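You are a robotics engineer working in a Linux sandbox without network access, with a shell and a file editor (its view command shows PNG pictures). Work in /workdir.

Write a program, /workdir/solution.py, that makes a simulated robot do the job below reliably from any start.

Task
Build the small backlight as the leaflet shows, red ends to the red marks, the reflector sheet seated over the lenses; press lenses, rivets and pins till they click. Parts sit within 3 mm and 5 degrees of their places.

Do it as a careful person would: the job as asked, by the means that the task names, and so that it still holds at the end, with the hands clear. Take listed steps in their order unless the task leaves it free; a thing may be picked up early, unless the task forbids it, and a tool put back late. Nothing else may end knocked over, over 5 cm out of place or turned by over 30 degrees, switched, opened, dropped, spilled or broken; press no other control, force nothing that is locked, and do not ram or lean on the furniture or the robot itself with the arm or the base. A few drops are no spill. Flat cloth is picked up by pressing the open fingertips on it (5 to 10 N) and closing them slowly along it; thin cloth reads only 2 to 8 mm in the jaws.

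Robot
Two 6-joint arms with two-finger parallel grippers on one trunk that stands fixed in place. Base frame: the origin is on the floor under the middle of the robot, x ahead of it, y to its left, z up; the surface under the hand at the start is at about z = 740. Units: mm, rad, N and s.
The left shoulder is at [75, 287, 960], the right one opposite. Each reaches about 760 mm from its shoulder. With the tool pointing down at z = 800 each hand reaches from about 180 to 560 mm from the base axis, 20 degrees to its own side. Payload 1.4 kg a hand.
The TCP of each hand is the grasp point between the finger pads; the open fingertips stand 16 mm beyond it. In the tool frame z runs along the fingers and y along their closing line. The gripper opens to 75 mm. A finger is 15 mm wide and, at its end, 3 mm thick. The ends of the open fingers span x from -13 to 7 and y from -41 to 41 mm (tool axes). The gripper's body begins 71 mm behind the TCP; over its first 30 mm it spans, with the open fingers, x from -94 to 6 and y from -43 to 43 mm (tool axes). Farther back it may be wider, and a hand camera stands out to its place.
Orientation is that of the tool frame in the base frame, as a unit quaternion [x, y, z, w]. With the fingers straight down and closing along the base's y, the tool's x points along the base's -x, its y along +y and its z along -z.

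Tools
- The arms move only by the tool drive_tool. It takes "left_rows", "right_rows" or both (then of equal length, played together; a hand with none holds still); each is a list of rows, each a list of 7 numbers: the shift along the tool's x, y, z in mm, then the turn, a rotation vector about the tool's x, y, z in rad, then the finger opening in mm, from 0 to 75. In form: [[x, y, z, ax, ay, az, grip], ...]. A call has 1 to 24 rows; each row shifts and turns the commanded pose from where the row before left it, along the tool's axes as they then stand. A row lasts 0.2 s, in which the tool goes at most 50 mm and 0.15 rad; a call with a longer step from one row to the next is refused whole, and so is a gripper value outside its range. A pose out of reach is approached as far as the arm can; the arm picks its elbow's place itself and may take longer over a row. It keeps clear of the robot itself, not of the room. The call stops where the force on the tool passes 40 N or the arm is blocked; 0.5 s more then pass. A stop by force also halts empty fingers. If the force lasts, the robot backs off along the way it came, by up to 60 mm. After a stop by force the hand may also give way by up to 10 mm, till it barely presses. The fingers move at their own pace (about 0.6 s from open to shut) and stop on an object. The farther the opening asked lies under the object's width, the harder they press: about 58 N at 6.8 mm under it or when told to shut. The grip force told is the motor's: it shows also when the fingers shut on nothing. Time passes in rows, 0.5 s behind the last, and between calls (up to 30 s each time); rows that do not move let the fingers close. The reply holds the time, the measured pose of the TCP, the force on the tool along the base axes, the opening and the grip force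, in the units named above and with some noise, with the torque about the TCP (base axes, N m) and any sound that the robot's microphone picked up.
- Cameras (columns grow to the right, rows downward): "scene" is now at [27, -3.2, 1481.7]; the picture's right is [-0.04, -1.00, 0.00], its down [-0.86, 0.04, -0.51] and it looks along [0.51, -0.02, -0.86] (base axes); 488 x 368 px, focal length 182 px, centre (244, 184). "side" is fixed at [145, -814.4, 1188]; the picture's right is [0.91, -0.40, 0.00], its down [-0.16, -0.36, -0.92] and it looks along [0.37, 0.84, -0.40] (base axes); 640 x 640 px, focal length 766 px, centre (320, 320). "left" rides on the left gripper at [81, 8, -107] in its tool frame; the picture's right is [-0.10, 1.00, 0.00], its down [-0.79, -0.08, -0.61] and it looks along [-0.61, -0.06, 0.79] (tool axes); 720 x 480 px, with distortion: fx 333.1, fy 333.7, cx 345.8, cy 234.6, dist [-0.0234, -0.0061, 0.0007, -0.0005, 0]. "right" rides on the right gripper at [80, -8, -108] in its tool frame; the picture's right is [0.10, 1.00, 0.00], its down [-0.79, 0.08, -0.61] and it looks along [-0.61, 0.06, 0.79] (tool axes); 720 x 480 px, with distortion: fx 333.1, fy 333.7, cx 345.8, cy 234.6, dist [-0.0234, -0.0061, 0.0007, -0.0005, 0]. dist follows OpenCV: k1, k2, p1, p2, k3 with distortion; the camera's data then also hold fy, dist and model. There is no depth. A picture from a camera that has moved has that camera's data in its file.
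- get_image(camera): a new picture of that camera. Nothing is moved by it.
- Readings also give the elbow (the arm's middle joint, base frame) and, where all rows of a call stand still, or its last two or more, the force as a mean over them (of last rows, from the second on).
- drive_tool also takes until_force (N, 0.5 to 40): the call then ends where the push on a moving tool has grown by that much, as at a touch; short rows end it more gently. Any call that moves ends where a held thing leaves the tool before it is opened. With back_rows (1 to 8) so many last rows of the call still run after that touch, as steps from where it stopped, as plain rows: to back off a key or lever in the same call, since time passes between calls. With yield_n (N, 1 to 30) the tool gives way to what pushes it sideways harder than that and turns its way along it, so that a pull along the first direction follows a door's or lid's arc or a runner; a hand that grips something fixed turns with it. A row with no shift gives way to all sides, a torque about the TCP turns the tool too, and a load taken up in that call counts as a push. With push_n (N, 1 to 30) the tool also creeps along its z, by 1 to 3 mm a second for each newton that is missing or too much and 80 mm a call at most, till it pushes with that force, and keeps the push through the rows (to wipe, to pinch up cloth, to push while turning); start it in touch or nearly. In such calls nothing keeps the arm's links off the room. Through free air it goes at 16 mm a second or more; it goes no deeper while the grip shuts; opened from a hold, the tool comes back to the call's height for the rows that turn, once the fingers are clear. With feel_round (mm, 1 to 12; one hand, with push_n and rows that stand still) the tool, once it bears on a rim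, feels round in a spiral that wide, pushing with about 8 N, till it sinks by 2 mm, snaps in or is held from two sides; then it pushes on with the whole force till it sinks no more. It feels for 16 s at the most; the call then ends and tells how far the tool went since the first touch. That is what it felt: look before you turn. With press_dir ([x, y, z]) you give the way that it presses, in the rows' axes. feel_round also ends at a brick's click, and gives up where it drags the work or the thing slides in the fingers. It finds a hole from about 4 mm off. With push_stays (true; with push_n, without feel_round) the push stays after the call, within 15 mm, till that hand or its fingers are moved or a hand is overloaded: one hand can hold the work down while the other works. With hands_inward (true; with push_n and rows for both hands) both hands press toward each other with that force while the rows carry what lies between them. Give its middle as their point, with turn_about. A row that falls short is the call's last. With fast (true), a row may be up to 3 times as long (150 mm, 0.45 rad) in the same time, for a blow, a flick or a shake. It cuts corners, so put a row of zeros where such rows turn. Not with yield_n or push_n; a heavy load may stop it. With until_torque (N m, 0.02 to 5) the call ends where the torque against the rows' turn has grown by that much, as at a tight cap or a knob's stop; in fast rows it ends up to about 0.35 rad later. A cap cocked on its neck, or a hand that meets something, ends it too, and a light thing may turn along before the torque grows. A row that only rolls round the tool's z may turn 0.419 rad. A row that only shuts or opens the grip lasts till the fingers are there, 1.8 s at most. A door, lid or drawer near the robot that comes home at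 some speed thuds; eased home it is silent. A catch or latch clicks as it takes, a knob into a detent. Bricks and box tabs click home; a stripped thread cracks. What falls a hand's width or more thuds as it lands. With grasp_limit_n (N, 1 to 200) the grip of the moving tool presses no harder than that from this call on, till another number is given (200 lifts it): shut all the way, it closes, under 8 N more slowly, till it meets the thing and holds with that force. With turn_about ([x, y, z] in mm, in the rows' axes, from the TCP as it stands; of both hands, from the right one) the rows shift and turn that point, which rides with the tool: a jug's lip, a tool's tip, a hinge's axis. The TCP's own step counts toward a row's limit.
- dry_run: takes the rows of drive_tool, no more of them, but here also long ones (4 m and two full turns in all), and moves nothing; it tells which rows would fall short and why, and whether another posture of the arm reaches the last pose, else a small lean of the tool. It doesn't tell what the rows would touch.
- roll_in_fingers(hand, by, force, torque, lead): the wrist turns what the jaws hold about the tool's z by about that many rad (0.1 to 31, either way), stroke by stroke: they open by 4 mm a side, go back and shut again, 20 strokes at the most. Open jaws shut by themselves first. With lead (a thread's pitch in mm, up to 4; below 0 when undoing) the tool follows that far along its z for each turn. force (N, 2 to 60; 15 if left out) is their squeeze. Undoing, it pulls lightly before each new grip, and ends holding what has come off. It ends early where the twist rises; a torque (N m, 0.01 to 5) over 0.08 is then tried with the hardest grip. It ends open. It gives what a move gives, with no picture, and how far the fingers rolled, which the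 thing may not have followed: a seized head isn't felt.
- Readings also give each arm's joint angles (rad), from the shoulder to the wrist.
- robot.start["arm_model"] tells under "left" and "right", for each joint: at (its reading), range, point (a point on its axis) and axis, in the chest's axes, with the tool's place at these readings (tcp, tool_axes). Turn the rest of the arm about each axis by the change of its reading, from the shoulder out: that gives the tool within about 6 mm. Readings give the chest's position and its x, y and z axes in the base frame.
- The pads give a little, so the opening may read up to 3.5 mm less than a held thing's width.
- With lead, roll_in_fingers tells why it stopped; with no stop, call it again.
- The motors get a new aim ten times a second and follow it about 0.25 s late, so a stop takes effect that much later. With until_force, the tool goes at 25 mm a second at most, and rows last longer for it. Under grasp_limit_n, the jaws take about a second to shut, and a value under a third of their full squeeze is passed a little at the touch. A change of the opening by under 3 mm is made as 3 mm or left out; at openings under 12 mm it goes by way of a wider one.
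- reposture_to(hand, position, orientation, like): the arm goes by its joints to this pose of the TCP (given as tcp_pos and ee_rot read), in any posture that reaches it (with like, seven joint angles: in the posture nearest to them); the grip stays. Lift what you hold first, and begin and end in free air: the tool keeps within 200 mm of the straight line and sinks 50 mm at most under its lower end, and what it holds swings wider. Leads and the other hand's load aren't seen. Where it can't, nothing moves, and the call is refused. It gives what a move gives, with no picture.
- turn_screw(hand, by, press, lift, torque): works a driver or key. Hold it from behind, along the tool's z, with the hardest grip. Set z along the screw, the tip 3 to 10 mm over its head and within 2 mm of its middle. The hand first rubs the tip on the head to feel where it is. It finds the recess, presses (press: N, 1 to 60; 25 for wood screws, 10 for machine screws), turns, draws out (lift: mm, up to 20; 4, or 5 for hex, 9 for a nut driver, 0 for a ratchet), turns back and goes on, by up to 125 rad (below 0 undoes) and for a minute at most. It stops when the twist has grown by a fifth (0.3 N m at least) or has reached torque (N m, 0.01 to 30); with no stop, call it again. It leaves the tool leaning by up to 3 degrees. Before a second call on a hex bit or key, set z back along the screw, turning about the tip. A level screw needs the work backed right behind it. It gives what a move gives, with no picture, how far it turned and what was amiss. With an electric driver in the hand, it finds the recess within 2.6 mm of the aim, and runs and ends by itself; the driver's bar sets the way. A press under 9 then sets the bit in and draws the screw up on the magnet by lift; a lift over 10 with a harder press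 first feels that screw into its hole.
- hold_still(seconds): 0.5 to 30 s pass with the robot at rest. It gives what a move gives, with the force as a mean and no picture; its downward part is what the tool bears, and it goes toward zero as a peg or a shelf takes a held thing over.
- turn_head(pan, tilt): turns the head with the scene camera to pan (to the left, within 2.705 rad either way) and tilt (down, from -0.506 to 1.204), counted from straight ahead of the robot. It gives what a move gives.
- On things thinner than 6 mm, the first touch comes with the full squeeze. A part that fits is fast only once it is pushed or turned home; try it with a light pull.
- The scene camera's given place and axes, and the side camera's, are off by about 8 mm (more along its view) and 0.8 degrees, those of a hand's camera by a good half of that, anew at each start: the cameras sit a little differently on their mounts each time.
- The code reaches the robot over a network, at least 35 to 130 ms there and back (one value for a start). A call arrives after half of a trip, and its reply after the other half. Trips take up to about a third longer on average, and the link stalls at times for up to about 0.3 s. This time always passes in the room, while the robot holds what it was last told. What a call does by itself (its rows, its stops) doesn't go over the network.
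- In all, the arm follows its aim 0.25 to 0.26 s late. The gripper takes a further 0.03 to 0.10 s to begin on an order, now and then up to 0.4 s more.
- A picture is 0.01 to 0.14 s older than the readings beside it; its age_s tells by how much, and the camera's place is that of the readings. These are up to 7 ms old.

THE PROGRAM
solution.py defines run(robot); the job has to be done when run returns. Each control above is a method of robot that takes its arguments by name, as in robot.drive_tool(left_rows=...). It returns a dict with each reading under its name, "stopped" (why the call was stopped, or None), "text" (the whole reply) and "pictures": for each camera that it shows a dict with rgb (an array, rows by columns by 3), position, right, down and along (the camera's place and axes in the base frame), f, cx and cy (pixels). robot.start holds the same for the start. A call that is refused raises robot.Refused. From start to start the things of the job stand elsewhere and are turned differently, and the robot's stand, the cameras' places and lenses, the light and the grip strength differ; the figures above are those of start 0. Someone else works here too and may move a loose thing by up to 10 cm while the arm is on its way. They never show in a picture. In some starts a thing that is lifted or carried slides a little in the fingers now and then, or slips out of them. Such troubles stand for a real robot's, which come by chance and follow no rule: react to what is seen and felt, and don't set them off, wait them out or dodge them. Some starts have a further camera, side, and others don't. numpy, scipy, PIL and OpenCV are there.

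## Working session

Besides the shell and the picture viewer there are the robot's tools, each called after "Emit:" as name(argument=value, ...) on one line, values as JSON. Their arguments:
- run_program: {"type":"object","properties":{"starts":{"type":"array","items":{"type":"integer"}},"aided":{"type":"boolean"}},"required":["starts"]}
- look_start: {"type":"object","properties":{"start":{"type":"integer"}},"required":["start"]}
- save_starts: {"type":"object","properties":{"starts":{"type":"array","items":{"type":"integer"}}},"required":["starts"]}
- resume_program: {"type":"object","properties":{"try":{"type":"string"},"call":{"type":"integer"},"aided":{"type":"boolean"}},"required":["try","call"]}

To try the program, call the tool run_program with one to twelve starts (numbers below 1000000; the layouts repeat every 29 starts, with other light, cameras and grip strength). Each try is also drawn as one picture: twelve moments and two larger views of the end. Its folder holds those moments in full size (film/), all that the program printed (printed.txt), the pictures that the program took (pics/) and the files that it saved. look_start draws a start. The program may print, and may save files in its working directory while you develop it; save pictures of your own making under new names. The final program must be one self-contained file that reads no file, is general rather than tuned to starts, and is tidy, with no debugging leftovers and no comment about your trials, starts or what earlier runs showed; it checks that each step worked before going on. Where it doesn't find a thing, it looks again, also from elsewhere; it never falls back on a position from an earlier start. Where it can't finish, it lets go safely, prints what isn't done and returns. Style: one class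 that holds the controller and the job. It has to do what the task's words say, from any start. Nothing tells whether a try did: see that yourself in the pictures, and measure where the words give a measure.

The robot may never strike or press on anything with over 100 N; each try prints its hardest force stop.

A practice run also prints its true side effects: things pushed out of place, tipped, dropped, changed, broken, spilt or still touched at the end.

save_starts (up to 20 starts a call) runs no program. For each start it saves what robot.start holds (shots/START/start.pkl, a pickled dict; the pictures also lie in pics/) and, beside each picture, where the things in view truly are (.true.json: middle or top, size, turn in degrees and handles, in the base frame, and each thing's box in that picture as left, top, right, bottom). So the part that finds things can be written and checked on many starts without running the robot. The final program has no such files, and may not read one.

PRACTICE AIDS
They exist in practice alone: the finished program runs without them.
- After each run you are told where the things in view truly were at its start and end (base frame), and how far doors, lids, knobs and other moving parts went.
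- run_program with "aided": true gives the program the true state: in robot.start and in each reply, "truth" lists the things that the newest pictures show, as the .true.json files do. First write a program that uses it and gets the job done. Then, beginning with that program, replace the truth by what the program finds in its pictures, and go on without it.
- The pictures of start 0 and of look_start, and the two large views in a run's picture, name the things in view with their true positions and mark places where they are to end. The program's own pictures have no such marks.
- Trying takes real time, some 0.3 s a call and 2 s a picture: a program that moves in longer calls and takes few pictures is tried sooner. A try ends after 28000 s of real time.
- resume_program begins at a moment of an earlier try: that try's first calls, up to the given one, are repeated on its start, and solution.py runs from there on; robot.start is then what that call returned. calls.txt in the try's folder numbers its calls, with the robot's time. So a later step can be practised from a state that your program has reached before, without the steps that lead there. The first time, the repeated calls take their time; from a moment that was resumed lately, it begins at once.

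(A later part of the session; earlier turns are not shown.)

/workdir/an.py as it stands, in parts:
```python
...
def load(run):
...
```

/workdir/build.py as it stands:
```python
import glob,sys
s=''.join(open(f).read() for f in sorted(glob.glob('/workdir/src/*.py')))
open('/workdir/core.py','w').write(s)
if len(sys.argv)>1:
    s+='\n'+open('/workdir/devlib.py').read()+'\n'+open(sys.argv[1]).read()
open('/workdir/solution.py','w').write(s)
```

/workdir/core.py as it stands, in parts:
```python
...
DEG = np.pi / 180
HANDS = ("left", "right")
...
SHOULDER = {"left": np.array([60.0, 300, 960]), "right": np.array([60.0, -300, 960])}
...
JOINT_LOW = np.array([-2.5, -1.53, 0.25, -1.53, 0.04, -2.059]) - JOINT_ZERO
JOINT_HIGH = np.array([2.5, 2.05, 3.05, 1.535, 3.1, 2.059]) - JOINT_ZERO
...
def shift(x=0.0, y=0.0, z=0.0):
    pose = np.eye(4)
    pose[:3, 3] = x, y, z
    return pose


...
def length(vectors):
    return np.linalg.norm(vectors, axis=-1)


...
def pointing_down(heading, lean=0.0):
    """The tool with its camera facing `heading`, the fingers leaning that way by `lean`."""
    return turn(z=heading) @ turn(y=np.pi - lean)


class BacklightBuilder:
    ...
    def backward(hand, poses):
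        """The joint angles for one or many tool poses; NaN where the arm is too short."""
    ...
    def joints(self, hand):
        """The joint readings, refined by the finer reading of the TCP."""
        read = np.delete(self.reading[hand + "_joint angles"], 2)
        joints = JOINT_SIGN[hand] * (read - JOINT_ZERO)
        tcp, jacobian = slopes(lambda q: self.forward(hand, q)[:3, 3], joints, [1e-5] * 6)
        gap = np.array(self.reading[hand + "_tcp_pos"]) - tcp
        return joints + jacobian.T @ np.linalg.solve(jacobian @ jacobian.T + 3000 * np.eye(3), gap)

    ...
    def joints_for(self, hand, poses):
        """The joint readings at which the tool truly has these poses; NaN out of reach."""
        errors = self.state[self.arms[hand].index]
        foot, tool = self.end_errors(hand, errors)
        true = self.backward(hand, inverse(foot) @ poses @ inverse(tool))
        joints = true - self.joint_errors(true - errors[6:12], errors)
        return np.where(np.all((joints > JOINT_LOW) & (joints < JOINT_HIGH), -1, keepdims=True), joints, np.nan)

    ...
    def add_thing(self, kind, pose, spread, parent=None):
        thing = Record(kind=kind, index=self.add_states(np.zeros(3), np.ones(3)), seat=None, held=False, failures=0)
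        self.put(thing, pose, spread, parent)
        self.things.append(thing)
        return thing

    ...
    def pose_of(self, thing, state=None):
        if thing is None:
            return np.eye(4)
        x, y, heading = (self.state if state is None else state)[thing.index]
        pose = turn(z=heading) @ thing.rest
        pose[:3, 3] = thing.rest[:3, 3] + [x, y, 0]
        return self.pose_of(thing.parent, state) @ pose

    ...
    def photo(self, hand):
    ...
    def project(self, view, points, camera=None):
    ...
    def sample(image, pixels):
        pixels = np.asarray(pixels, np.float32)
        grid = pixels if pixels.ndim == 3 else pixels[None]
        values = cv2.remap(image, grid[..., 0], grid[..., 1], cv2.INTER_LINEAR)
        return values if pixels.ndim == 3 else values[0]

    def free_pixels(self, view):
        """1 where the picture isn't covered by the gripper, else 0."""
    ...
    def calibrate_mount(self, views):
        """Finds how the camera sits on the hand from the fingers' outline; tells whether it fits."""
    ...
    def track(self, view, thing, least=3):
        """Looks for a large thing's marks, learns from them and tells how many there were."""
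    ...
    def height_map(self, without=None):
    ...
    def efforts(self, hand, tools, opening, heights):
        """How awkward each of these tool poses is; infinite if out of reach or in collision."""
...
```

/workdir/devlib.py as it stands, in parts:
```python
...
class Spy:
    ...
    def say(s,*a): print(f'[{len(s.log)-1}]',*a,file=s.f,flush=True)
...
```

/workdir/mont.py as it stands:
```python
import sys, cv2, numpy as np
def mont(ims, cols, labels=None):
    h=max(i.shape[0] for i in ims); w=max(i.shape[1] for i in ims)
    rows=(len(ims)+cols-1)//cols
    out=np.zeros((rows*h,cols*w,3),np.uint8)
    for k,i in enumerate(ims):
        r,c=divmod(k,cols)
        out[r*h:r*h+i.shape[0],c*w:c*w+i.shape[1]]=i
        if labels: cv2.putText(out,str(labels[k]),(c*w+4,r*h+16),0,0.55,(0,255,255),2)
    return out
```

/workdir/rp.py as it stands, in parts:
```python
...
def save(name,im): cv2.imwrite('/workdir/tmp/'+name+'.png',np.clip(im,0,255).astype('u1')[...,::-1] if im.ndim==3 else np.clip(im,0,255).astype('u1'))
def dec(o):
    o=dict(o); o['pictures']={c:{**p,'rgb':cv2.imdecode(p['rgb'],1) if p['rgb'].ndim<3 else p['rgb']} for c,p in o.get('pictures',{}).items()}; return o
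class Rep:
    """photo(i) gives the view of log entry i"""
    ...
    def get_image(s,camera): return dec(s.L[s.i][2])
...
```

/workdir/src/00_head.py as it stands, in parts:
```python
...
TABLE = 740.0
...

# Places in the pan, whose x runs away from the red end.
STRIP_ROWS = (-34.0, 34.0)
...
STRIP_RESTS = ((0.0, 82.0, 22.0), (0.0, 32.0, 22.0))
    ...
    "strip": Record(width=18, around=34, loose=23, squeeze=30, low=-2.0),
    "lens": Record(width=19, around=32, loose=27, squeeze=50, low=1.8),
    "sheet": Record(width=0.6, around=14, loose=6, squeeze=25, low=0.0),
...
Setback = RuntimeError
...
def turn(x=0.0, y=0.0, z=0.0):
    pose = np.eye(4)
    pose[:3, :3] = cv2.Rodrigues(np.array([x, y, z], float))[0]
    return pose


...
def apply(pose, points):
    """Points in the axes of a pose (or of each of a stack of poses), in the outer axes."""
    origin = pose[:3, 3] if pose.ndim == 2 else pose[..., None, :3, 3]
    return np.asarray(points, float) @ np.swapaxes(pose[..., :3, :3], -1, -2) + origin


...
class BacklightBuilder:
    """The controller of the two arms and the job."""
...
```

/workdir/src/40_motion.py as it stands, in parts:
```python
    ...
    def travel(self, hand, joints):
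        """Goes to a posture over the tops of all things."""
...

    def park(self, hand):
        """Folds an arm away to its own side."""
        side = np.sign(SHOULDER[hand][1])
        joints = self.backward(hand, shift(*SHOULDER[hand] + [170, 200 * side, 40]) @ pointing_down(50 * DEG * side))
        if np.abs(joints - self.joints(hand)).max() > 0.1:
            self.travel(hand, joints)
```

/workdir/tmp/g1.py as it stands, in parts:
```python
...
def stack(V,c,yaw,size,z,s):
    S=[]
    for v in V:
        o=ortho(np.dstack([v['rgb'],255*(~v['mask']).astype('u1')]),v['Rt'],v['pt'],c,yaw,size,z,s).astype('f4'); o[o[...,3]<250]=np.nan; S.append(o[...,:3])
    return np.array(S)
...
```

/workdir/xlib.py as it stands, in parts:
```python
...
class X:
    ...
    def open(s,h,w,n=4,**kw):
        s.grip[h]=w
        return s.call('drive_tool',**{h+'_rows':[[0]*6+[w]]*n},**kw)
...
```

```bash
cd /workdir && grep -E "push|PICK|off|relax" runs/007_start0/dev.txt | cut -c1-170 | sed -n '17,32p;62,120p'; cat runs/010_start0/dev.txt | cut -c1-170 | head -40
```

```text
[85] off [ 1.87 -2.26  8.35]
[89] off [0.09 0.08 5.07]
[90] push 3 [-0.39  0.79  2.06] [-0.82 -1.52  0.42] [-0.09 -0.07  0.14 -0.14  0.    0.01] 17.3 None []
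[91] push 6 [-0.4   0.35  0.06] [-0.07 -1.03  1.14] [-0.05  0.16 -0.07 -0.14 -0.01  0.03] 17.3 None []
[92] push 9 [-0.13  0.11 -1.03] [-3.28 -3.46  4.65] [-0.    0.27  0.16 -0.55 -0.01  0.04] 17.3 None []
[93] push 12 [-0.38  0.28 -1.53] [1.55 0.68 7.91] [-0.05  0.64  0.04 -0.74 -0.1   0.05] 17.3 None []
[94] push 15 [-0.68  0.54 -2.32] [-3.39 -4.05 10.36] [-0.09  0.83  0.17 -1.13 -0.1   0.06] 17.3 None []
[95] push 18 [-0.53  0.2  -3.1 ] [-3.88 -4.28 13.77] [-0.03  0.9   0.58 -1.77 -0.09  0.08] 17.3 None []
[96] push 21 [-0.52  0.1  -3.49] [-2.67 -2.83 16.73] [-0.01  1.21  0.58 -2.09 -0.09  0.09] 17.3 None []
[97] push 24 [-0.44 -0.03 -4.69] [-4.47 -4.   20.49] [ 0.01  1.44  0.56 -2.3  -0.09  0.1 ] 17.3 None []
[98] push 27 [-0.86  0.12 -5.07] [-4.54 -4.21 23.66] [-0.02  1.63  0.81 -2.88 -0.09  0.12] 17.3 None []
[100] relaxed [-0.89  1.83 -1.21] [1.79 0.71 5.25]
[103] PICK lens right 0.7285166303532759 [-3.34 -1.21 17.75] 20.00000000000001
[117] off [-0.73 -0.25  7.66]
[118] off [-0.5   0.12  8.41]
[119] off [-0.11  0.2   5.02]
[226] off [ 0.31 -0.04 14.57]
[227] off [ 1.05 -0.13 14.93]
[228] off [-0.03  0.   12.24]
[229] push 3 [-0.24  0.26  8.83] [ 0.62  1.24 -0.05] [-0.03 -0.08  0.04 -0.02  0.01 -0.02] 12.5 None []
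[230] push 6 [-0.58 -0.06  4.77] [ 1.84  0.55 -0.77] [-0.03 -0.07 -0.27  0.43 -0.09 -0.03] 12.5 None []
[231] push 9 [-0.79 -0.47  2.72] [ 0.87  0.72 -0.23] [ 0.02  0.2  -0.5   0.58 -0.12 -0.04] 12.5 None []
[232] push 12 [-1.03 -0.55  1.69] [-1.81  1.76  4.65] [ 0.04  0.36 -0.25  0.05 -0.08 -0.01] 12.5 None []
[233] push 15 [-1.46 -0.53  0.76] [ 1.6   0.87 11.65] [ 0.03  0.61 -0.14 -0.38 -0.09 -0.02] 12.5 None []
[234] push 18 [-1.71 -0.49 -0.11] [ 0.97  1.15 14.66] [ 0.07  0.96 -0.19 -0.62  0.   -0.03] 12.3 None []
[235] push 21 [-1.92 -0.69 -0.83] [ 1.25  1.09 21.16] [ 0.09  1.22 -0.05 -1.06 -0.01 -0.04] 12.5 None []
[236] push 24 [-2.1  -0.45 -1.35] [-1.89  1.98 24.36] [ 0.05  1.43  0.26 -1.74 -0.   -0.05] 12.5 None []
[237] push 27 [-4.15  0.33 -3.16] [-0.56  1.41 27.8 ] [ 0.01  1.63  0.2  -2.27  0.01  0.04] 12.5 None []
[238] push 30 [-5.49  0.92 -5.66] [-1.27  1.34 28.1 ] [-0.03  1.62  0.35 -2.79  0.02  0.03] 12.3 None []
[239] push 33 [-6.68  1.06 -6.83] [-2.79  2.24 33.74] [-0.02  1.85  0.42 -3.33  0.01  0.02] 12.3 None []
[241] relaxed [-2.28 -0.7  -0.85] [ 2.51  1.07 17.46]
[244] PICK pin left 0.055758723435778486 [ 1.05  1.82 26.89] 11.999999999999988
[258] off [-0.44  0.9  12.46]
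[259] off [-0.5  -1.12 12.59]
[263] off [-0.72 -0.38 10.57]
[264] push 3 [-1.02 -0.18  9.87] [ 1.57 -0.86  1.65] [-0.05  0.28  0.09 -0.37 -0.04 -0.02] 12.6 None []
[265] push 6 [-1.18 -0.59  8.51] [0.39 0.1  3.82] [-0.02  0.54  0.02 -0.47 -0.06 -0.03] 12.6 None []
[266] push 9 [-1.17 -0.47  7.2 ] [0.2  0.23 6.24] [-0.05  0.7   0.16 -0.77 -0.06 -0.04] 12.6 None []
[267] push 12 [-1.27 -0.45  5.42] [-0.08 -0.13  9.67] [-0.06  0.85  0.2  -0.94 -0.06 -0.06] 12.6 None []
[268] push 15 [-1.78 -0.44  3.89] [-0.23 -0.2  13.42] [-0.08  1.03  0.25 -1.24 -0.07  0.04] 12.6 None []
[269] push 18 [-1.45 -0.51 -0.08] [-0.61  0.26 13.31] [-0.08  0.89  0.26 -1.05 -0.07  0.03] 12.6 None []
[270] push 21 [-1.74 -0.51 -0.57] [ 1.89 -0.35 18.57] [-0.1   1.24  0.28 -1.39 -0.07  0.01] 12.6 None []
[271] push 24 [-2.18 -1.21 -1.32] [-3.42  0.22 22.07] [-0.01  1.44  0.5  -1.94 -0.07 -0.  ] 12.6 None []
[272] push 27 [-1.98 -0.69 -1.7 ] [-2.85  0.38 26.01] [-0.08  1.7   0.7  -2.41 -0.05 -0.02] 12.6 None []
[273] push 30 [-3.05 -0.56 -3.28] [-2.67  0.09 29.32] [-0.11  1.87  0.78 -2.88 -0.09 -0.03] 12.6 None []
[274] push 33 [-4.38 -0.21 -5.65] [-2.52  0.03 29.53] [-0.15  1.92  0.86 -3.33 -0.09 -0.04] 12.6 None []
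[276] relaxed [-0.86 -0.01  0.31] [-3.77  0.28  7.17]
[5] TRY 3 [ 3.07 -0.29  3.53] [([462.0, 19.0, 755.0, 764.0], 1)]
[6] push 3 [ 2.76 -0.61  2.14] [3.42 2.92 0.28] [([462.0, 19.0, 753.0, 762.0], 1)] None None
[7] push 7 [ 2.66 -0.54  1.15] [0.4  0.44 5.16] [([462.0, 19.0, 753.0, 762.0], 1)] None None
[8] push 12 [ 2.4  -0.57 -0.16] [ 1.78  1.48 11.37] [([462.0, 19.0, 753.0, 762.0], 1)] None None
[9] push 17 [ 1.98 -0.8  -1.13] [ 3.44  2.92 17.27] [([462.0, 19.0, 753.0, 762.0], 1)] None None
[10] push 22 [ 1.44 -0.67 -2.49] [-1.72 -1.32 21.62] [([462.0, 19.0, 753.0, 762.0], 1)] None None
[11] push 27 [ 1.23 -0.89 -3.58] [ 0.85  0.38 27.15] [([462.0, 19.0, 753.0, 762.0], 1)] None None
[12] push 32 [-0.04 -1.99 -6.89] [-1.19 -0.74 29.53] [([462.0, 19.0, 753.0, 762.0], 1)] None None
[17] TRY 2 [3.24 1.21 5.21] [([463.0, 20.0, 757.0, 766.0], 1)]
[18] push 3 [3.05 0.87 2.01] [ 1.19  1.41 -0.12] [([463.0, 20.0, 754.0, 763.0], 1)] None None
[19] push 7 [3.01 0.61 0.26] [3.71 2.92 4.4 ] [([463.0, 20.0, 753.0, 762.0], 1)] None None
[20] push 12 [ 2.92  0.28 -0.64] [0.33 0.31 9.96] [([463.0, 20.0, 753.0, 762.0], 1)] None None
[21] push 17 [ 2.31  0.33 -2.11] [-0.46 -0.94 15.91] [([463.0, 20.0, 753.0, 762.0], 1)] None None
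[22] push 22 [ 1.99  0.38 -3.29] [-1.05 -1.18 21.34] [([463.0, 20.0, 753.0, 762.0], 1)] None None
[23] push 27 [ 1.74  0.04 -4.45] [ 0.63  0.17 27.35] [([463.0, 20.0, 753.0, 762.0], 1)] None None
[24] push 32 [-0.14 -1.09 -8.14] [ 0.02 -1.07 29.45] [([463.0, 20.0, 753.0, 762.0], 2)] None None
[28] TRY 1 [ 0.7  -0.08  4.03] [([460.0, 19.0, 755.0, 765.0], 2)]
[29] push 3 [1.33 0.59 1.99] [-6.53 -5.12  0.95] [([461.0, 20.0, 754.0, 763.0], 2)] None None
[30] push 7 [1.43 0.66 0.39] [-4.15 -3.08  4.69] [([461.0, 20.0, 753.0, 762.0], 2)] None None
[31] push 12 [ 1.48  0.01 -0.96] [-4.97 -2.79 11.17] [([461.0, 20.0, 753.0, 762.0], 2)] None None
[32] push 17 [ 1.46 -0.31 -1.94] [-7.11 -5.01 16.91] [([461.0, 20.0, 753.0, 762.0], 2)] None None
[33] push 22 [ 1.43 -0.55 -3.32] [-3.22 -2.26 22.33] [([461.0, 20.0, 753.0, 762.0], 2)] None None
[34] push 27 [ 0.54 -0.19 -4.2 ] [-5.01 -3.41 27.01] [([461.0, 20.0, 753.0, 762.0], 2)] None None
[35] push 32 [-0.74 -0.67 -7.59] [-6.65 -5.48 30.27] [([461.0, 20.0, 753.0, 762.0], 2)] None None
[39] TRY 0 [ 0.02 -0.25  2.92] [([460.0, 19.0, 754.0, 764.0], 2)]
[40] push 3 [1.17 0.45 1.26] [-6.4  -4.73  1.55] [([461.0, 20.0, 753.0, 763.0], 2)] None None
[41] push 7 [ 0.96  0.31 -0.53] [-3.39 -2.47  3.95] [([461.0, 20.0, 752.0, 761.0], 2)] None None
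[42] push 12 [ 0.64  0.47 -1.81] [-7.82 -6.    9.69] [([461.0, 20.0, 752.0, 761.0], 2)] None None
[43] push 17 [ 0.22  0.52 -3.08] [-5.56 -4.25 14.51] [([461.0, 20.0, 751.0, 761.0], 2)] None None
[44] push 22 [ 0.19  0.07 -5.04] [-6.8  -5.67 19.26] [([460.0, 20.0, 751.0, 760.0], 2)] None snap
[46] [([459.0, 20.0, 751.0, 760.0], 0)]
[55] grip 24 2.3 1.8 50 w 17.4 [-1.79  0.32  1.38] [([352.0, -230.0, 761.0, 770.0], 0)] [([351.0, -230.0, 767.0, 776.0], 0)]
[64] grip 24 2.3 1.8 15 w 17.9 [-1.19 -0.27  1.92] [([352.0, -231.0, 761.0, 772.0], 7)] [([353.0, -231.0, 767.0, 779.0], 7)]
[74] grip 24 5 1 50 w 17.3 [-4.92  0.09  1.29] [([352.0, -230.0, 761.0, 770.0], 0)] [([352.0, -230.0, 768.0, 777.0], 0)]
[86] grip 24 5 1 15 w 17.8 [-5.35 -0.05  0.66] [([352.0, -230.0, 761.0, 770.0], 0)] [([352.0, -230.0, 769.0, 777.0], 0)]
[96] grip 24 3 0 50 w 17.3 [-3.   -0.12 -0.47] [([351.0, -230.0, 761.0, 770.0], 0)] [([351.0, -230.0, 768.0, 777.0], 0)]
[108] grip 24 0 1 50 w 17.3 [ 0.12 -0.15  0.73] [([351.0, -230.0, 761.0, 770.0], 0)] [([351.0, -230.0, 768.0, 777.0], 0)]
[117] grip 40 0 1 50 w 17.3 [ 0.83 -0.53  1.21] [([352.0, -231.0, 761.0, 770.0], 2)] [([352.0, -231.0, 768.0, 778.0], 2)]
[125] grip 40 2 1 50 w 17.3 [-2.   -0.    0.89] [([352.0, -230.0, 762.0, 771.0], 1)] [([351.0, -230.0, 769.0, 778.0], 1)]
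[136] grip 40 -2 1 50 w 17.3 [ 2.35 -0.39  0.79] [([352.0, -230.0, 761.0, 770.0], 0)] [([352.0, -230.0, 769.0, 778.0], 0)]
```

```bash
cd /workdir && cat > tmp/cov.py <<'E'
import sys; sys.path.insert(0,'/workdir')
from rp import *
R=Rep('006_start2'); b=R.b
for h in HANDS:
    v=Record(hand=h,rgb=R.start['pictures'][h]['rgb'].astype('f4'),joints=b.joints(h),opening=75); b.calibrate_mount([v])
for lean in (0,10,20,30,40):
    print(lean,[(r,max([z for z in range(900,1300,5) if not np.isnan(q:=b.joints_for('right',shift(60+r,-300,z)@pointing_down(0,lean*DEG))).any() and np.minimum(q-JOINT_LOW,JOINT_HIGH-q).min()>.03]+[0])) for r in (200,250,300,350,400,450,500)])
X,Y=np.meshgrid(np.arange(900,100,-4),np.arange(900,-600,-4),indexing='ij'); P=np.stack([X,Y,0*X+750],-1)
ims=[]
for op in (75,3):
  tot=0
  for h,az,r,z,lean in [('right',0,200,1010,0),('right',50,240,1010,0),('right',40,400,1040,20),('right',0,400,1040,20),('left',-45,240,1010,0),('left',-25,400,1040,20),('left',25,240,1010,0)]:
    T=shift(*SHOULDER[h]*[1,1,0]+[r*np.cos(az*DEG),r*np.sin(az*DEG),z])@pointing_down(az*DEG,lean*DEG)
    v=Record(hand=h,rgb=np.zeros((480,720,3)),opening=op,camera=T@b.arms[h].mount); v.free=b.free_pixels(v)
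    m=b.sample(v.free,b.project(v,P))*(length(P-v.camera[:3,3])<680); tot=tot+m
    ims.append(np.dstack([m*200]*3))
  ims.append(np.dstack([np.minimum(tot*60,255)]*3))
ims=[np.ascontiguousarray(i,'u1') for i in ims]
for i in ims: cv2.rectangle(i,((900-300)//4,(900-790)//4),((900+470)//4,(900-200)//4),(255,0,0))
save('a',mont(ims,4))
E
python3 tmp/cov.py
```

```text
0 [(200, 1025), (250, 1025), (300, 1015), (350, 995), (400, 960), (450, 900), (500, 0)]
10 [(200, 1060), (250, 1065), (300, 1060), (350, 1045), (400, 1020), (450, 980), (500, 900)]
20 [(200, 1095), (250, 1105), (300, 1105), (350, 1095), (400, 1080), (450, 1045), (500, 990)]
30 [(200, 1135), (250, 1150), (300, 1155), (350, 1150), (400, 1130), (450, 1105), (500, 1055)]
40 [(200, 1180), (250, 1195), (300, 1200), (350, 1200), (400, 1185), (450, 1160), (500, 1115)]
```

View /workdir/tmp/a.png

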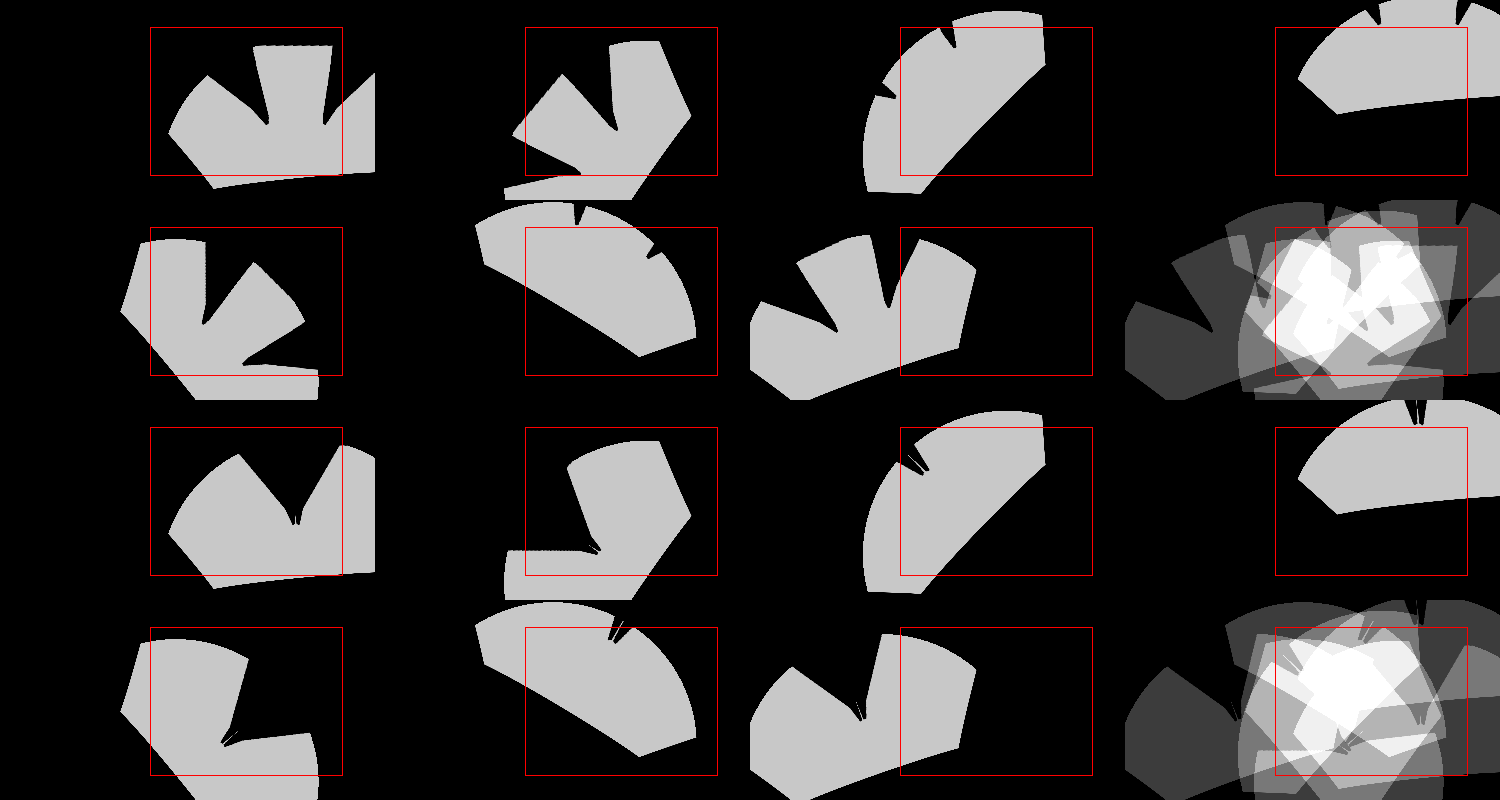

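```bash
cd /workdir && rm -rf runs/00[345]*/pics runs/00[79]*/pics runs/010*/pics && python3 - <<'E'
import re
p='src/40_motion.py'; s=open(p).read()
a=s.index('    def park(self, hand):')
s=s[:a]+'''    def take_posture(self, hand, outward, reach, height, lean):
        """Goes to a pose that is given from the shoulder, with angles in degrees."""
        heading = outward * DEG * np.sign(SHOULDER[hand][1])
        place = SHOULDER[hand][:2] + reach * np.array([np.cos(heading), np.sin(heading)])
        joints = self.backward(hand, shift(*place, height) @ pointing_down(heading, lean * DEG))
        if np.abs(joints - self.joints(hand)).max() > 0.1:
            self.travel(hand, joints)

    def make_room_for(self, hand=None):
        for other in HANDS:
            if other != hand:
                self.take_posture(other, *PARKED)

    def aim_at(self, point, distance, hands=HANDS, twist=0, lean=0):
        """Brings a hand's camera to where it sees a point clear of the fingers; tells which hand."""
        heights, offers = ndimage.maximum_filter(self.height_map(), 15) + 15, []
        ways = np.array(list(itertools.product(range(-60, 61, 15), range(-20, 51, 5))))
        for hand in hands:
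            arm = self.arms[hand]
            heading = np.arctan2(*(point - SHOULDER[hand])[1::-1])
            sight = shift(*-apply(arm.mount, distance * np.array([0, -0.28, 0.96])))
            tools = np.array([shift(*point) @ pointing_down(heading + a, b) @ sight for a, b in ways * DEG])
            costs = self.efforts(hand, tools, arm.grip, heights) + (length(ways - [twist, lean]) / 20) ** 2
            offers.append((costs.min(), hand, tools[costs.argmin()]))
        cost, hand, tool = min(offers)
        if np.isinf(cost):
            if distance > 400:
                raise Setback("no hand can look there")
            return self.aim_at(point, distance + 50, hands, twist, lean)
        self.make_room_for(hand)
        self.travel(hand, self.joints_for(hand, tool))
        return hand

'''
open(p,'w').write(s)
p='src/00_head.py'; s=open(p).read()
s=s.replace('''# Places in the pan''','''# Postures: degrees outward from the shoulder, reach, height, degrees of lean.
PARKED = (65, 240, 990, 0)
SURVEY = ((15, 200, 1005, 0), (5, 360, 1045, 20), (-35, 360, 1045, 20), (-50, 220, 1005, 0))

# Places in the pan''').replace('squeeze=50, low=1.8','squeeze=50, low=0.9')
open(p,'w').write(s)
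E
cat > tmp/t_survey.py <<'E'
def tr(robot):
    T={}
    for t in robot['truth']: T.setdefault(t['name'].split()[-1],[]).append((*t['centre'],t['yaw'],t['tilt']))
    return T
def run(robot):
    r=Spy(robot); b=r.b=BacklightBuilder(r)
    try:
        b.make_room_for(); T=tr(r.get_image(camera='scene'))
        for h in HANDS:
            v=Record(hand=h,rgb=robot.start['pictures'][h]['rgb'].astype('f4'),joints=b.joints(h),opening=75); r.say(b.calibrate_mount([v]))
        x,y,z,a,_=T['pan'][0]; pan=b.add_thing('pan',shift(x,y,TABLE)@turn(z=a*DEG),10)
        x,y,z,a,_=T['sheet'][0]; sheet=b.add_thing('sheet',shift(x,y,TABLE)@turn(z=a*DEG),10)
        x,y,z,a,_=max(T['strip'],key=lambda t:t[1]); board=b.add_thing('board',shift(x,y,TABLE)@turn(z=a*DEG)@shift(y=-82),10)
        strips=[b.add_thing('strip',shift(*p),.3,board) for p in STRIP_RESTS]
        def look(h):
            v=b.photo(h); s=''
            for t in b.things:
                n=b.track(v,t,4); s+=f' {t.kind}:{n}'*(n>0)
            r.say('look',h,s); return v
        for h in HANDS:
            b.make_room_for(h)
            for p in SURVEY: b.take_posture(h,*p); look(h)
            b.arms[h].grip=20
            own=sheet if h=='left' else board
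            for t,d,tw,lean in ((pan,230,0,20),(pan if h=='left' else own,200,45,0),(own,230,-45,0),(own,190,0,35)):
                b.aim_at(b.pose_of(t)[:3,3],d,[h],tw,lean); look(h)
    except Exception: traceback.print_exc(file=r.f); print('EXC')
    finally: r.save()
E
python3 build.py tmp/t_survey.py
```

```text
(no output)
```

Emit:
run_program(starts=[2,3,7,15,16], aided=true)

```text
start 2: the program ran to its end; ended at 54 s after 36 calls; force stops 0; side effects: none; picture: runs/011_start2/film.png
truly, at the start (base frame, mm): small backlight pan middle [488.0, 88.0, 759.0], turned 77.0 degrees; short backlight strip middle [466.0, -178.0, 765.0], turned -1.0 degrees; short backlight strip middle [466.0, -228.0, 765.0], turned -1.0 degrees; small reflector sheet middle [436.0, 425.0, 753.0], turned 180.0 degrees; clip-on lens middle [320.0, -283.0, 765.0], turned -91.0 degrees; clip-on lens middle [362.0, -284.0, 765.0], turned -91.0 degrees; clip-on lens middle [404.0, -284.0, 765.0], turned -91.0 degrees; clip-on lens middle [446.0, -285.0, 765.0], turned -91.0 degrees; clip-on lens middle [320.0, -333.0, 765.0], turned -91.0 degrees; clip-on lens middle [362.0, -334.0, 765.0], turned -91.0 degrees; clip-on lens middle [404.0, -334.0, 765.0], turned -91.0 degrees; clip-on lens middle [446.0, -335.0, 765.0], turned -91.0 degrees; push rivet middle [721.0, -308.0, 749.0], turned -89.0 degrees; push rivet middle [674.0, -403.0, 749.0], turned 33.0 degrees; push rivet middle [762.0, -208.0, 749.0], turned 161.0 degrees; push rivet middle [625.0, -414.0, 747.0], turned 17.0 degrees
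truly, at the end (base frame, mm): small backlight pan middle [488.0, 88.0, 759.0], turned 77.0 degrees; short backlight strip middle [466.0, -178.0, 765.0], turned -1.0 degrees; short backlight strip middle [466.0, -228.0, 765.0], turned -1.0 degrees; small reflector sheet middle [436.0, 425.0, 753.0], turned 180.0 degrees; clip-on lens middle [320.0, -283.0, 765.0], turned -91.0 degrees; clip-on lens middle [362.0, -284.0, 765.0], turned -91.0 degrees; clip-on lens middle [404.0, -284.0, 765.0], turned -91.0 degrees; clip-on lens middle [446.0, -285.0, 765.0], turned -91.0 degrees; clip-on lens middle [320.0, -333.0, 765.0], turned -91.0 degrees; clip-on lens middle [362.0, -334.0, 765.0], turned -91.0 degrees; clip-on lens middle [404.0, -334.0, 765.0], turned -91.0 degrees; clip-on lens middle [446.0, -335.0, 765.0], turned -91.0 degrees; push rivet middle [721.0, -308.0, 749.0], turned -89.0 degrees; push rivet middle [674.0, -403.0, 749.0], turned 33.0 degrees; push rivet middle [762.0, -208.0, 749.0], turned 161.0 degrees; push rivet middle [625.0, -414.0, 747.0], turned 17.0 degrees

start 3: the program ran to its end; ended at 52 s after 36 calls; force stops 0; side effects: none; picture: runs/011_start3/film.png
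truly, at the start (base frame, mm): small backlight pan middle [522.0, 128.0, 759.0], turned -91.0 degrees; short backlight strip middle [505.0, -123.0, 765.0], turned 0.0 degrees; short backlight strip middle [505.0, -173.0, 765.0], turned 0.0 degrees; small reflector sheet middle [504.0, 531.0, 753.0], turned 128.0 degrees; clip-on lens middle [360.0, -230.0, 765.0], turned -90.0 degrees; clip-on lens middle [402.0, -230.0, 765.0], turned -90.0 degrees; clip-on lens middle [444.0, -230.0, 765.0], turned -90.0 degrees; clip-on lens middle [486.0, -230.0, 765.0], turned -90.0 degrees; clip-on lens middle [360.0, -280.0, 765.0], turned -90.0 degrees; clip-on lens middle [402.0, -280.0, 765.0], turned -90.0 degrees; clip-on lens middle [444.0, -280.0, 765.0], turned -90.0 degrees; clip-on lens middle [486.0, -280.0, 765.0], turned -90.0 degrees; push rivet middle [630.0, -363.0, 749.0], turned -46.0 degrees; push rivet middle [354.0, -14.0, 749.0], turned -8.0 degrees; push rivet middle [705.0, -311.0, 749.0], turned -113.0 degrees; push rivet middle [724.0, 181.0, 749.0], turned 165.0 degrees
truly, at the end (base frame, mm): small backlight pan middle [522.0, 128.0, 759.0], turned -91.0 degrees; short backlight strip middle [505.0, -123.0, 765.0], turned 0.0 degrees; short backlight strip middle [505.0, -173.0, 765.0], turned 0.0 degrees; small reflector sheet middle [504.0, 531.0, 753.0], turned 128.0 degrees; clip-on lens middle [360.0, -230.0, 765.0], turned -90.0 degrees; clip-on lens middle [402.0, -230.0, 765.0], turned -90.0 degrees; clip-on lens middle [444.0, -230.0, 765.0], turned -90.0 degrees; clip-on lens middle [486.0, -230.0, 765.0], turned -90.0 degrees; clip-on lens middle [360.0, -280.0, 765.0], turned -90.0 degrees; clip-on lens middle [402.0, -280.0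, 765.0], turned -90.0 degrees; clip-on lens middle [444.0, -280.0, 765.0], turned -90.0 degrees; clip-on lens middle [486.0, -280.0, 765.0], turned -90.0 degrees; push rivet middle [630.0, -363.0, 749.0], turned -46.0 degrees; push rivet middle [354.0, -14.0, 749.0], turned -8.0 degrees; push rivet middle [705.0, -311.0, 749.0], turned -113.0 degrees; push rivet middle [724.0, 181.0, 749.0], turned 165.0 degrees

start 7: the program ran to its end; ended at 53 s after 36 calls; force stops 0; side effects: none; picture: runs/011_start7/film.png
truly, at the start (base frame, mm): small backlight pan middle [523.0, 289.0, 759.0], turned -89.0 degrees; short backlight strip middle [505.0, 27.0, 765.0], turned 0.0 degrees; short backlight strip middle [505.0, -23.0, 765.0], turned 0.0 degrees; small reflector sheet middle [506.0, 698.0, 753.0], turned -67.0 degrees; clip-on lens middle [360.0, -80.0, 765.0], turned -90.0 degrees; clip-on lens middle [402.0, -80.0, 765.0], turned -90.0 degrees; clip-on lens middle [444.0, -80.0, 765.0], turned -90.0 degrees; clip-on lens middle [486.0, -80.0, 765.0], turned -90.0 degrees; clip-on lens middle [360.0, -130.0, 765.0], turned -90.0 degrees; clip-on lens middle [402.0, -130.0, 765.0], turned -90.0 degrees; clip-on lens middle [444.0, -130.0, 765.0], turned -90.0 degrees; clip-on lens middle [486.0, -130.0, 765.0], turned -90.0 degrees; push rivet middle [456.0, -219.0, 749.0], turned -152.0 degrees; push rivet middle [762.0, -115.0, 749.0], turned 11.0 degrees; push rivet middle [661.0, 274.0, 749.0], turned -129.0 degrees; push rivet middle [532.0, 73.0, 749.0], turned 114.0 degrees
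truly, at the end (base frame, mm): small backlight pan middle [523.0, 289.0, 759.0], turned -89.0 degrees; short backlight strip middle [505.0, 27.0, 765.0], turned 0.0 degrees; short backlight strip middle [505.0, -23.0, 765.0], turned 0.0 degrees; small reflector sheet middle [506.0, 698.0, 753.0], turned -67.0 degrees; clip-on lens middle [360.0, -80.0, 765.0], turned -90.0 degrees; clip-on lens middle [402.0, -80.0, 765.0], turned -90.0 degrees; clip-on lens middle [444.0, -80.0, 765.0], turned -90.0 degrees; clip-on lens middle [486.0, -80.0, 765.0], turned -90.0 degrees; clip-on lens middle [360.0, -130.0, 765.0], turned -90.0 degrees; clip-on lens middle [402.0, -130.0, 765.0], turned -90.0 degrees; clip-on lens middle [444.0, -130.0, 765.0], turned -90.0 degrees; clip-on lens middle [486.0, -130.0, 765.0], turned -90.0 degrees; push rivet middle [762.0, -115.0, 749.0], turned 11.0 degrees; push rivet middle [661.0, 274.0, 749.0], turned -129.0 degrees; push rivet middle [532.0, 73.0, 749.0], turned 114.0 degrees; support pin middle [362.0, -199.0, 757.0], turned 160.0 degrees

start 15: the program ran to its end; ended at 52 s after 36 calls; force stops 0; side effects: none; picture: runs/011_start15/film.png
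truly, at the start (base frame, mm): small backlight pan middle [484.0, 127.0, 759.0], turned -90.0 degrees; short backlight strip middle [453.0, -112.0, 765.0], turned -4.0 degrees; short backlight strip middle [449.0, -162.0, 765.0], turned -4.0 degrees; small reflector sheet middle [466.0, 533.0, 753.0], turned 32.0 degrees; clip-on lens middle [301.0, -209.0, 765.0], turned -94.0 degrees; clip-on lens middle [343.0, -211.0, 765.0], turned -94.0 degrees; clip-on lens middle [385.0, -214.0, 765.0], turned -94.0 degrees; clip-on lens middle [427.0, -217.0, 765.0], turned -94.0 degrees; clip-on lens middle [297.0, -258.0, 765.0], turned -94.0 degrees; clip-on lens middle [339.0, -261.0, 765.0], turned -94.0 degrees; clip-on lens middle [381.0, -264.0, 765.0], turned -94.0 degrees; clip-on lens middle [423.0, -267.0, 765.0], turned -94.0 degrees; push rivet middle [551.0, -382.0, 749.0], turned 91.0 degrees; push rivet middle [714.0, -242.0, 749.0], turned -145.0 degrees; push rivet middle [481.0, -397.0, 749.0], turned -136.0 degrees; push rivet middle [762.0, -329.0, 749.0], turned 77.0 degrees
truly, at the end (base frame, mm): small backlight pan middle [484.0, 127.0, 759.0], turned -90.0 degrees; short backlight strip middle [453.0, -112.0, 765.0], turned -4.0 degrees; short backlight strip middle [449.0, -162.0, 765.0], turned -4.0 degrees; small reflector sheet middle [466.0, 533.0, 753.0], turned 32.0 degrees; clip-on lens middle [301.0, -209.0, 765.0], turned -94.0 degrees; clip-on lens middle [343.0, -211.0, 765.0], turned -94.0 degrees; clip-on lens middle [385.0, -214.0, 765.0], turned -94.0 degrees; clip-on lens middle [427.0, -217.0, 765.0], turned -94.0 degrees; clip-on lens middle [297.0, -258.0, 765.0], turned -94.0 degrees; clip-on lens middle [339.0,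 -261.0, 765.0], turned -94.0 degrees; clip-on lens middle [381.0, -264.0, 765.0], turned -94.0 degrees; clip-on lens middle [423.0, -267.0, 765.0], turned -94.0 degrees; push rivet middle [551.0, -382.0, 749.0], turned 91.0 degrees; push rivet middle [714.0, -242.0, 749.0], turned -145.0 degrees; push rivet middle [481.0, -397.0, 749.0], turned -136.0 degrees; push rivet middle [762.0, -329.0, 749.0], turned 77.0 degrees

start 16: the program ran to its end; ended at 53 s after 36 calls; force stops 0; side effects: none; picture: runs/011_start16/film.png
truly, at the start (base frame, mm): small backlight pan middle [473.0, 83.0, 759.0], turned -89.0 degrees; short backlight strip middle [436.0, -177.0, 765.0], turned 0.0 degrees; short backlight strip middle [436.0, -227.0, 765.0], turned 0.0 degrees; small reflector sheet middle [553.0, 408.0, 753.0], turned 7.0 degrees; clip-on lens middle [291.0, -284.0, 765.0], turned -90.0 degrees; clip-on lens middle [333.0, -284.0, 765.0], turned -90.0 degrees; clip-on lens middle [375.0, -284.0, 765.0], turned -90.0 degrees; clip-on lens middle [417.0, -284.0, 765.0], turned -90.0 degrees; clip-on lens middle [291.0, -334.0, 765.0], turned -90.0 degrees; clip-on lens middle [333.0, -334.0, 765.0], turned -90.0 degrees; clip-on lens middle [375.0, -334.0, 765.0], turned -90.0 degrees; clip-on lens middle [417.0, -334.0, 765.0], turned -90.0 degrees; push rivet middle [762.0, -349.0, 749.0], turned 98.0 degrees; push rivet middle [632.0, -416.0, 749.0], turned -136.0 degrees; push rivet middle [607.0, -289.0, 752.0], turned -116.0 degrees; push rivet middle [395.0, -134.0, 749.0], turned 104.0 degrees
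truly, at the end (base frame, mm): small backlight pan middle [473.0, 83.0, 759.0], turned -89.0 degrees; short backlight strip middle [436.0, -177.0, 765.0], turned 0.0 degrees; short backlight strip middle [436.0, -227.0, 765.0], turned 0.0 degrees; small reflector sheet middle [553.0, 408.0, 753.0], turned 7.0 degrees; clip-on lens middle [291.0, -284.0, 765.0], turned -90.0 degrees; clip-on lens middle [333.0, -284.0, 765.0], turned -90.0 degrees; clip-on lens middle [375.0, -284.0, 765.0], turned -90.0 degrees; clip-on lens middle [417.0, -284.0, 765.0], turned -90.0 degrees; clip-on lens middle [291.0, -334.0, 765.0], turned -90.0 degrees; clip-on lens middle [333.0, -334.0, 765.0], turned -90.0 degrees; clip-on lens middle [375.0, -334.0, 765.0], turned -90.0 degrees; clip-on lens middle [417.0, -334.0, 765.0], turned -90.0 degrees; push rivet middle [762.0, -349.0, 749.0], turned 98.0 degrees; push rivet middle [632.0, -416.0, 749.0], turned -136.0 degrees; push rivet middle [607.0, -289.0, 752.0], turned -116.0 degrees; push rivet middle [395.0, -134.0, 749.0], turned 104.0 degrees
```

```bash
cd /workdir && paste runs/011_start{2,3,7}/dev.txt | column -t -s$'\t' | cut -c1-200; paste runs/011_start{15,16}/dev.txt | column -t -s$'\t' | cut -c1-200; cat > tmp/a.py <<'E'
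import sys; sys.path.insert(0,'/workdir')
from rp import *
ims=[]
for k in (2,3,7,15):
    R=Rep(f'011_start{k}')
    e=[e for e in R.L if e[0]=='get_image' and e[1]['camera']=='scene'][0]
    ims.append(cv2.resize(dec(e[2])['pictures']['scene']['rgb'][60:260,30:400],None,fx=2,fy=2,interpolation=cv2.INTER_CUBIC))
save('a',mont(ims,2))
E
python3 tmp/a.py
```

```text
bash: column: command not found
bash: column: command not found
```

View /workdir/tmp/a.png

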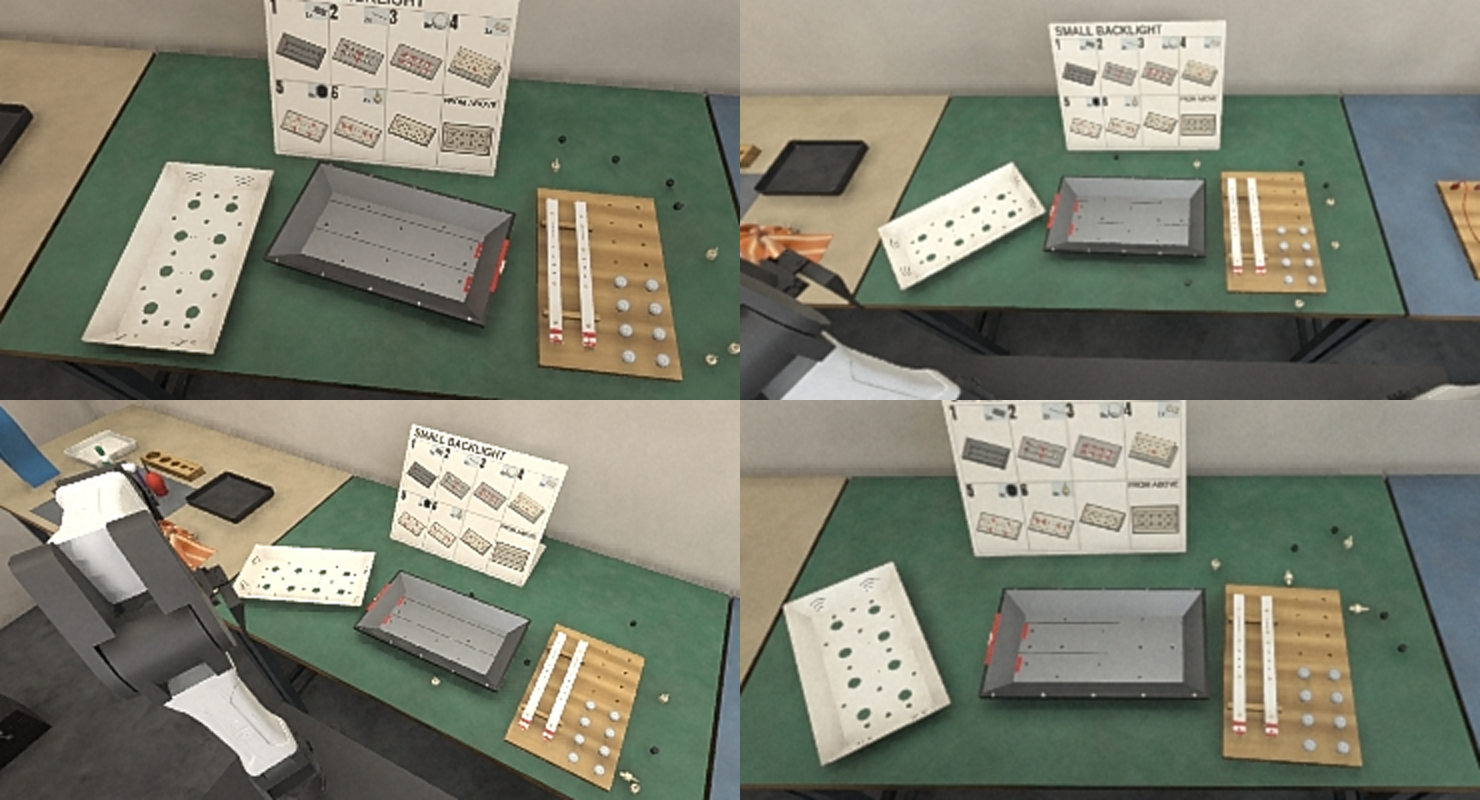

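```bash
cd /workdir && for k in 2 7 16; do cat runs/011_start$k/dev.txt | tr '\n' ';'; echo; done; cat > tmp/a.py <<'E'
import sys; sys.path.insert(0,'/workdir')
from rp import *
import json
print([(k,round((j:=json.load(open(f'/workdir/shots/{k}/pics/000_scene.json')))['f']),) for k in range(32)])
print([pickle.load(open(f'/workdir/shots/{k}/start.pkl','rb'))['head pan, tilt'] for k in range(0,32,2)])
R=Rep(f'011_start7')
ims=[cv2.resize(R.photo(i).rgb.astype('u1')[::-1,::-1],None,fx=.55,fy=.55,interpolation=cv2.INTER_AREA) for i in R.pics]
save('a',mont(ims,4,R.pics))
E
python3 tmp/a.py
```

```text
[3] True;[3] True;[5] look left  sheet:22;[7] look left  sheet:8;[9] look left  pan:6;[11] look left  pan:7;[13] look left  pan:10;[15] look left  pan:9 sheet:4;[17] look left  sheet:12;[19] look left  sheet:13;[22] look right  board:6;[24] look right  board:8;[26] look right  pan:6 sheet:12 board:4;[28] look right ;[30] look right  pan:9;[32] look right  board:8 strip:4 strip:4;[34] look right  strip:4 strip:4;[36] look right  board:7;[36] real 95;
[3] True;[3] True;[5] look left  pan:7 sheet:8;[7] look left  pan:8 sheet:14;[9] look left  board:6 strip:4;[11] look left  pan:6;[13] look left  pan:9;[15] look left  pan:9 sheet:8;[17] look left  sheet:21;[19] look left  sheet:22;[22] look right ;[24] look right  board:6;[26] look right  sheet:4 board:7 strip:4;[28] look right  board:4;[30] look right  pan:4;[32] look right  board:7 strip:4;[34] look right  board:6 strip:4;[36] look right  board:7 strip:4;[36] real 93;
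[3] True;[3] True;[5] look left  pan:4 sheet:22;[7] look left  pan:4 sheet:17;[9] look left  pan:6;[11] look left  pan:6;[13] look left  pan:10;[15] look left  pan:10 sheet:8;[17] look left  sheet:16;[19] look left  sheet:13;[22] look right  board:7 strip:4;[24] look right  board:8;[26] look right  pan:6 sheet:7;[28] look right  board:5 strip:4 strip:4;[30] look right  pan:11;[32] look right  board:8 strip:4;[34] look right  board:4 strip:4 strip:4;[36] look right  board:7;[36] real 95;
[(0, 182), (1, 231), (2, 254), (3, 184), (4, 187), (5, 240), (6, 236), (7, 188), (8, 194), (9, 189), (10, 188), (11, 220), (12, 190), (13, 210), (14, 245), (15, 245), (16, 188), (17, 252), (18, 185), (19, 220), (20, 222), (21, 187), (22, 197), (23, 220), (24, 216), (25, 213), (26, 187), (27, 198), (28, 196), (29, 190), (30, 219), (31, 197)]
[[-0.044, 1.03], [0.094, 1.035], [0.089, 1.016], [0.016, 1.033], [0.122, 1.061], [0.262, 1.047], [0.157, 1.04], [-0.079, 1.033], [0.202, 1.201], [0.19, 1.061], [-0.077, 1.066], [0.11, 1.028], [0.379, 1.07], [-0.077, 1.087], [0.147, 1.026], [0.236, 1.061]]
```

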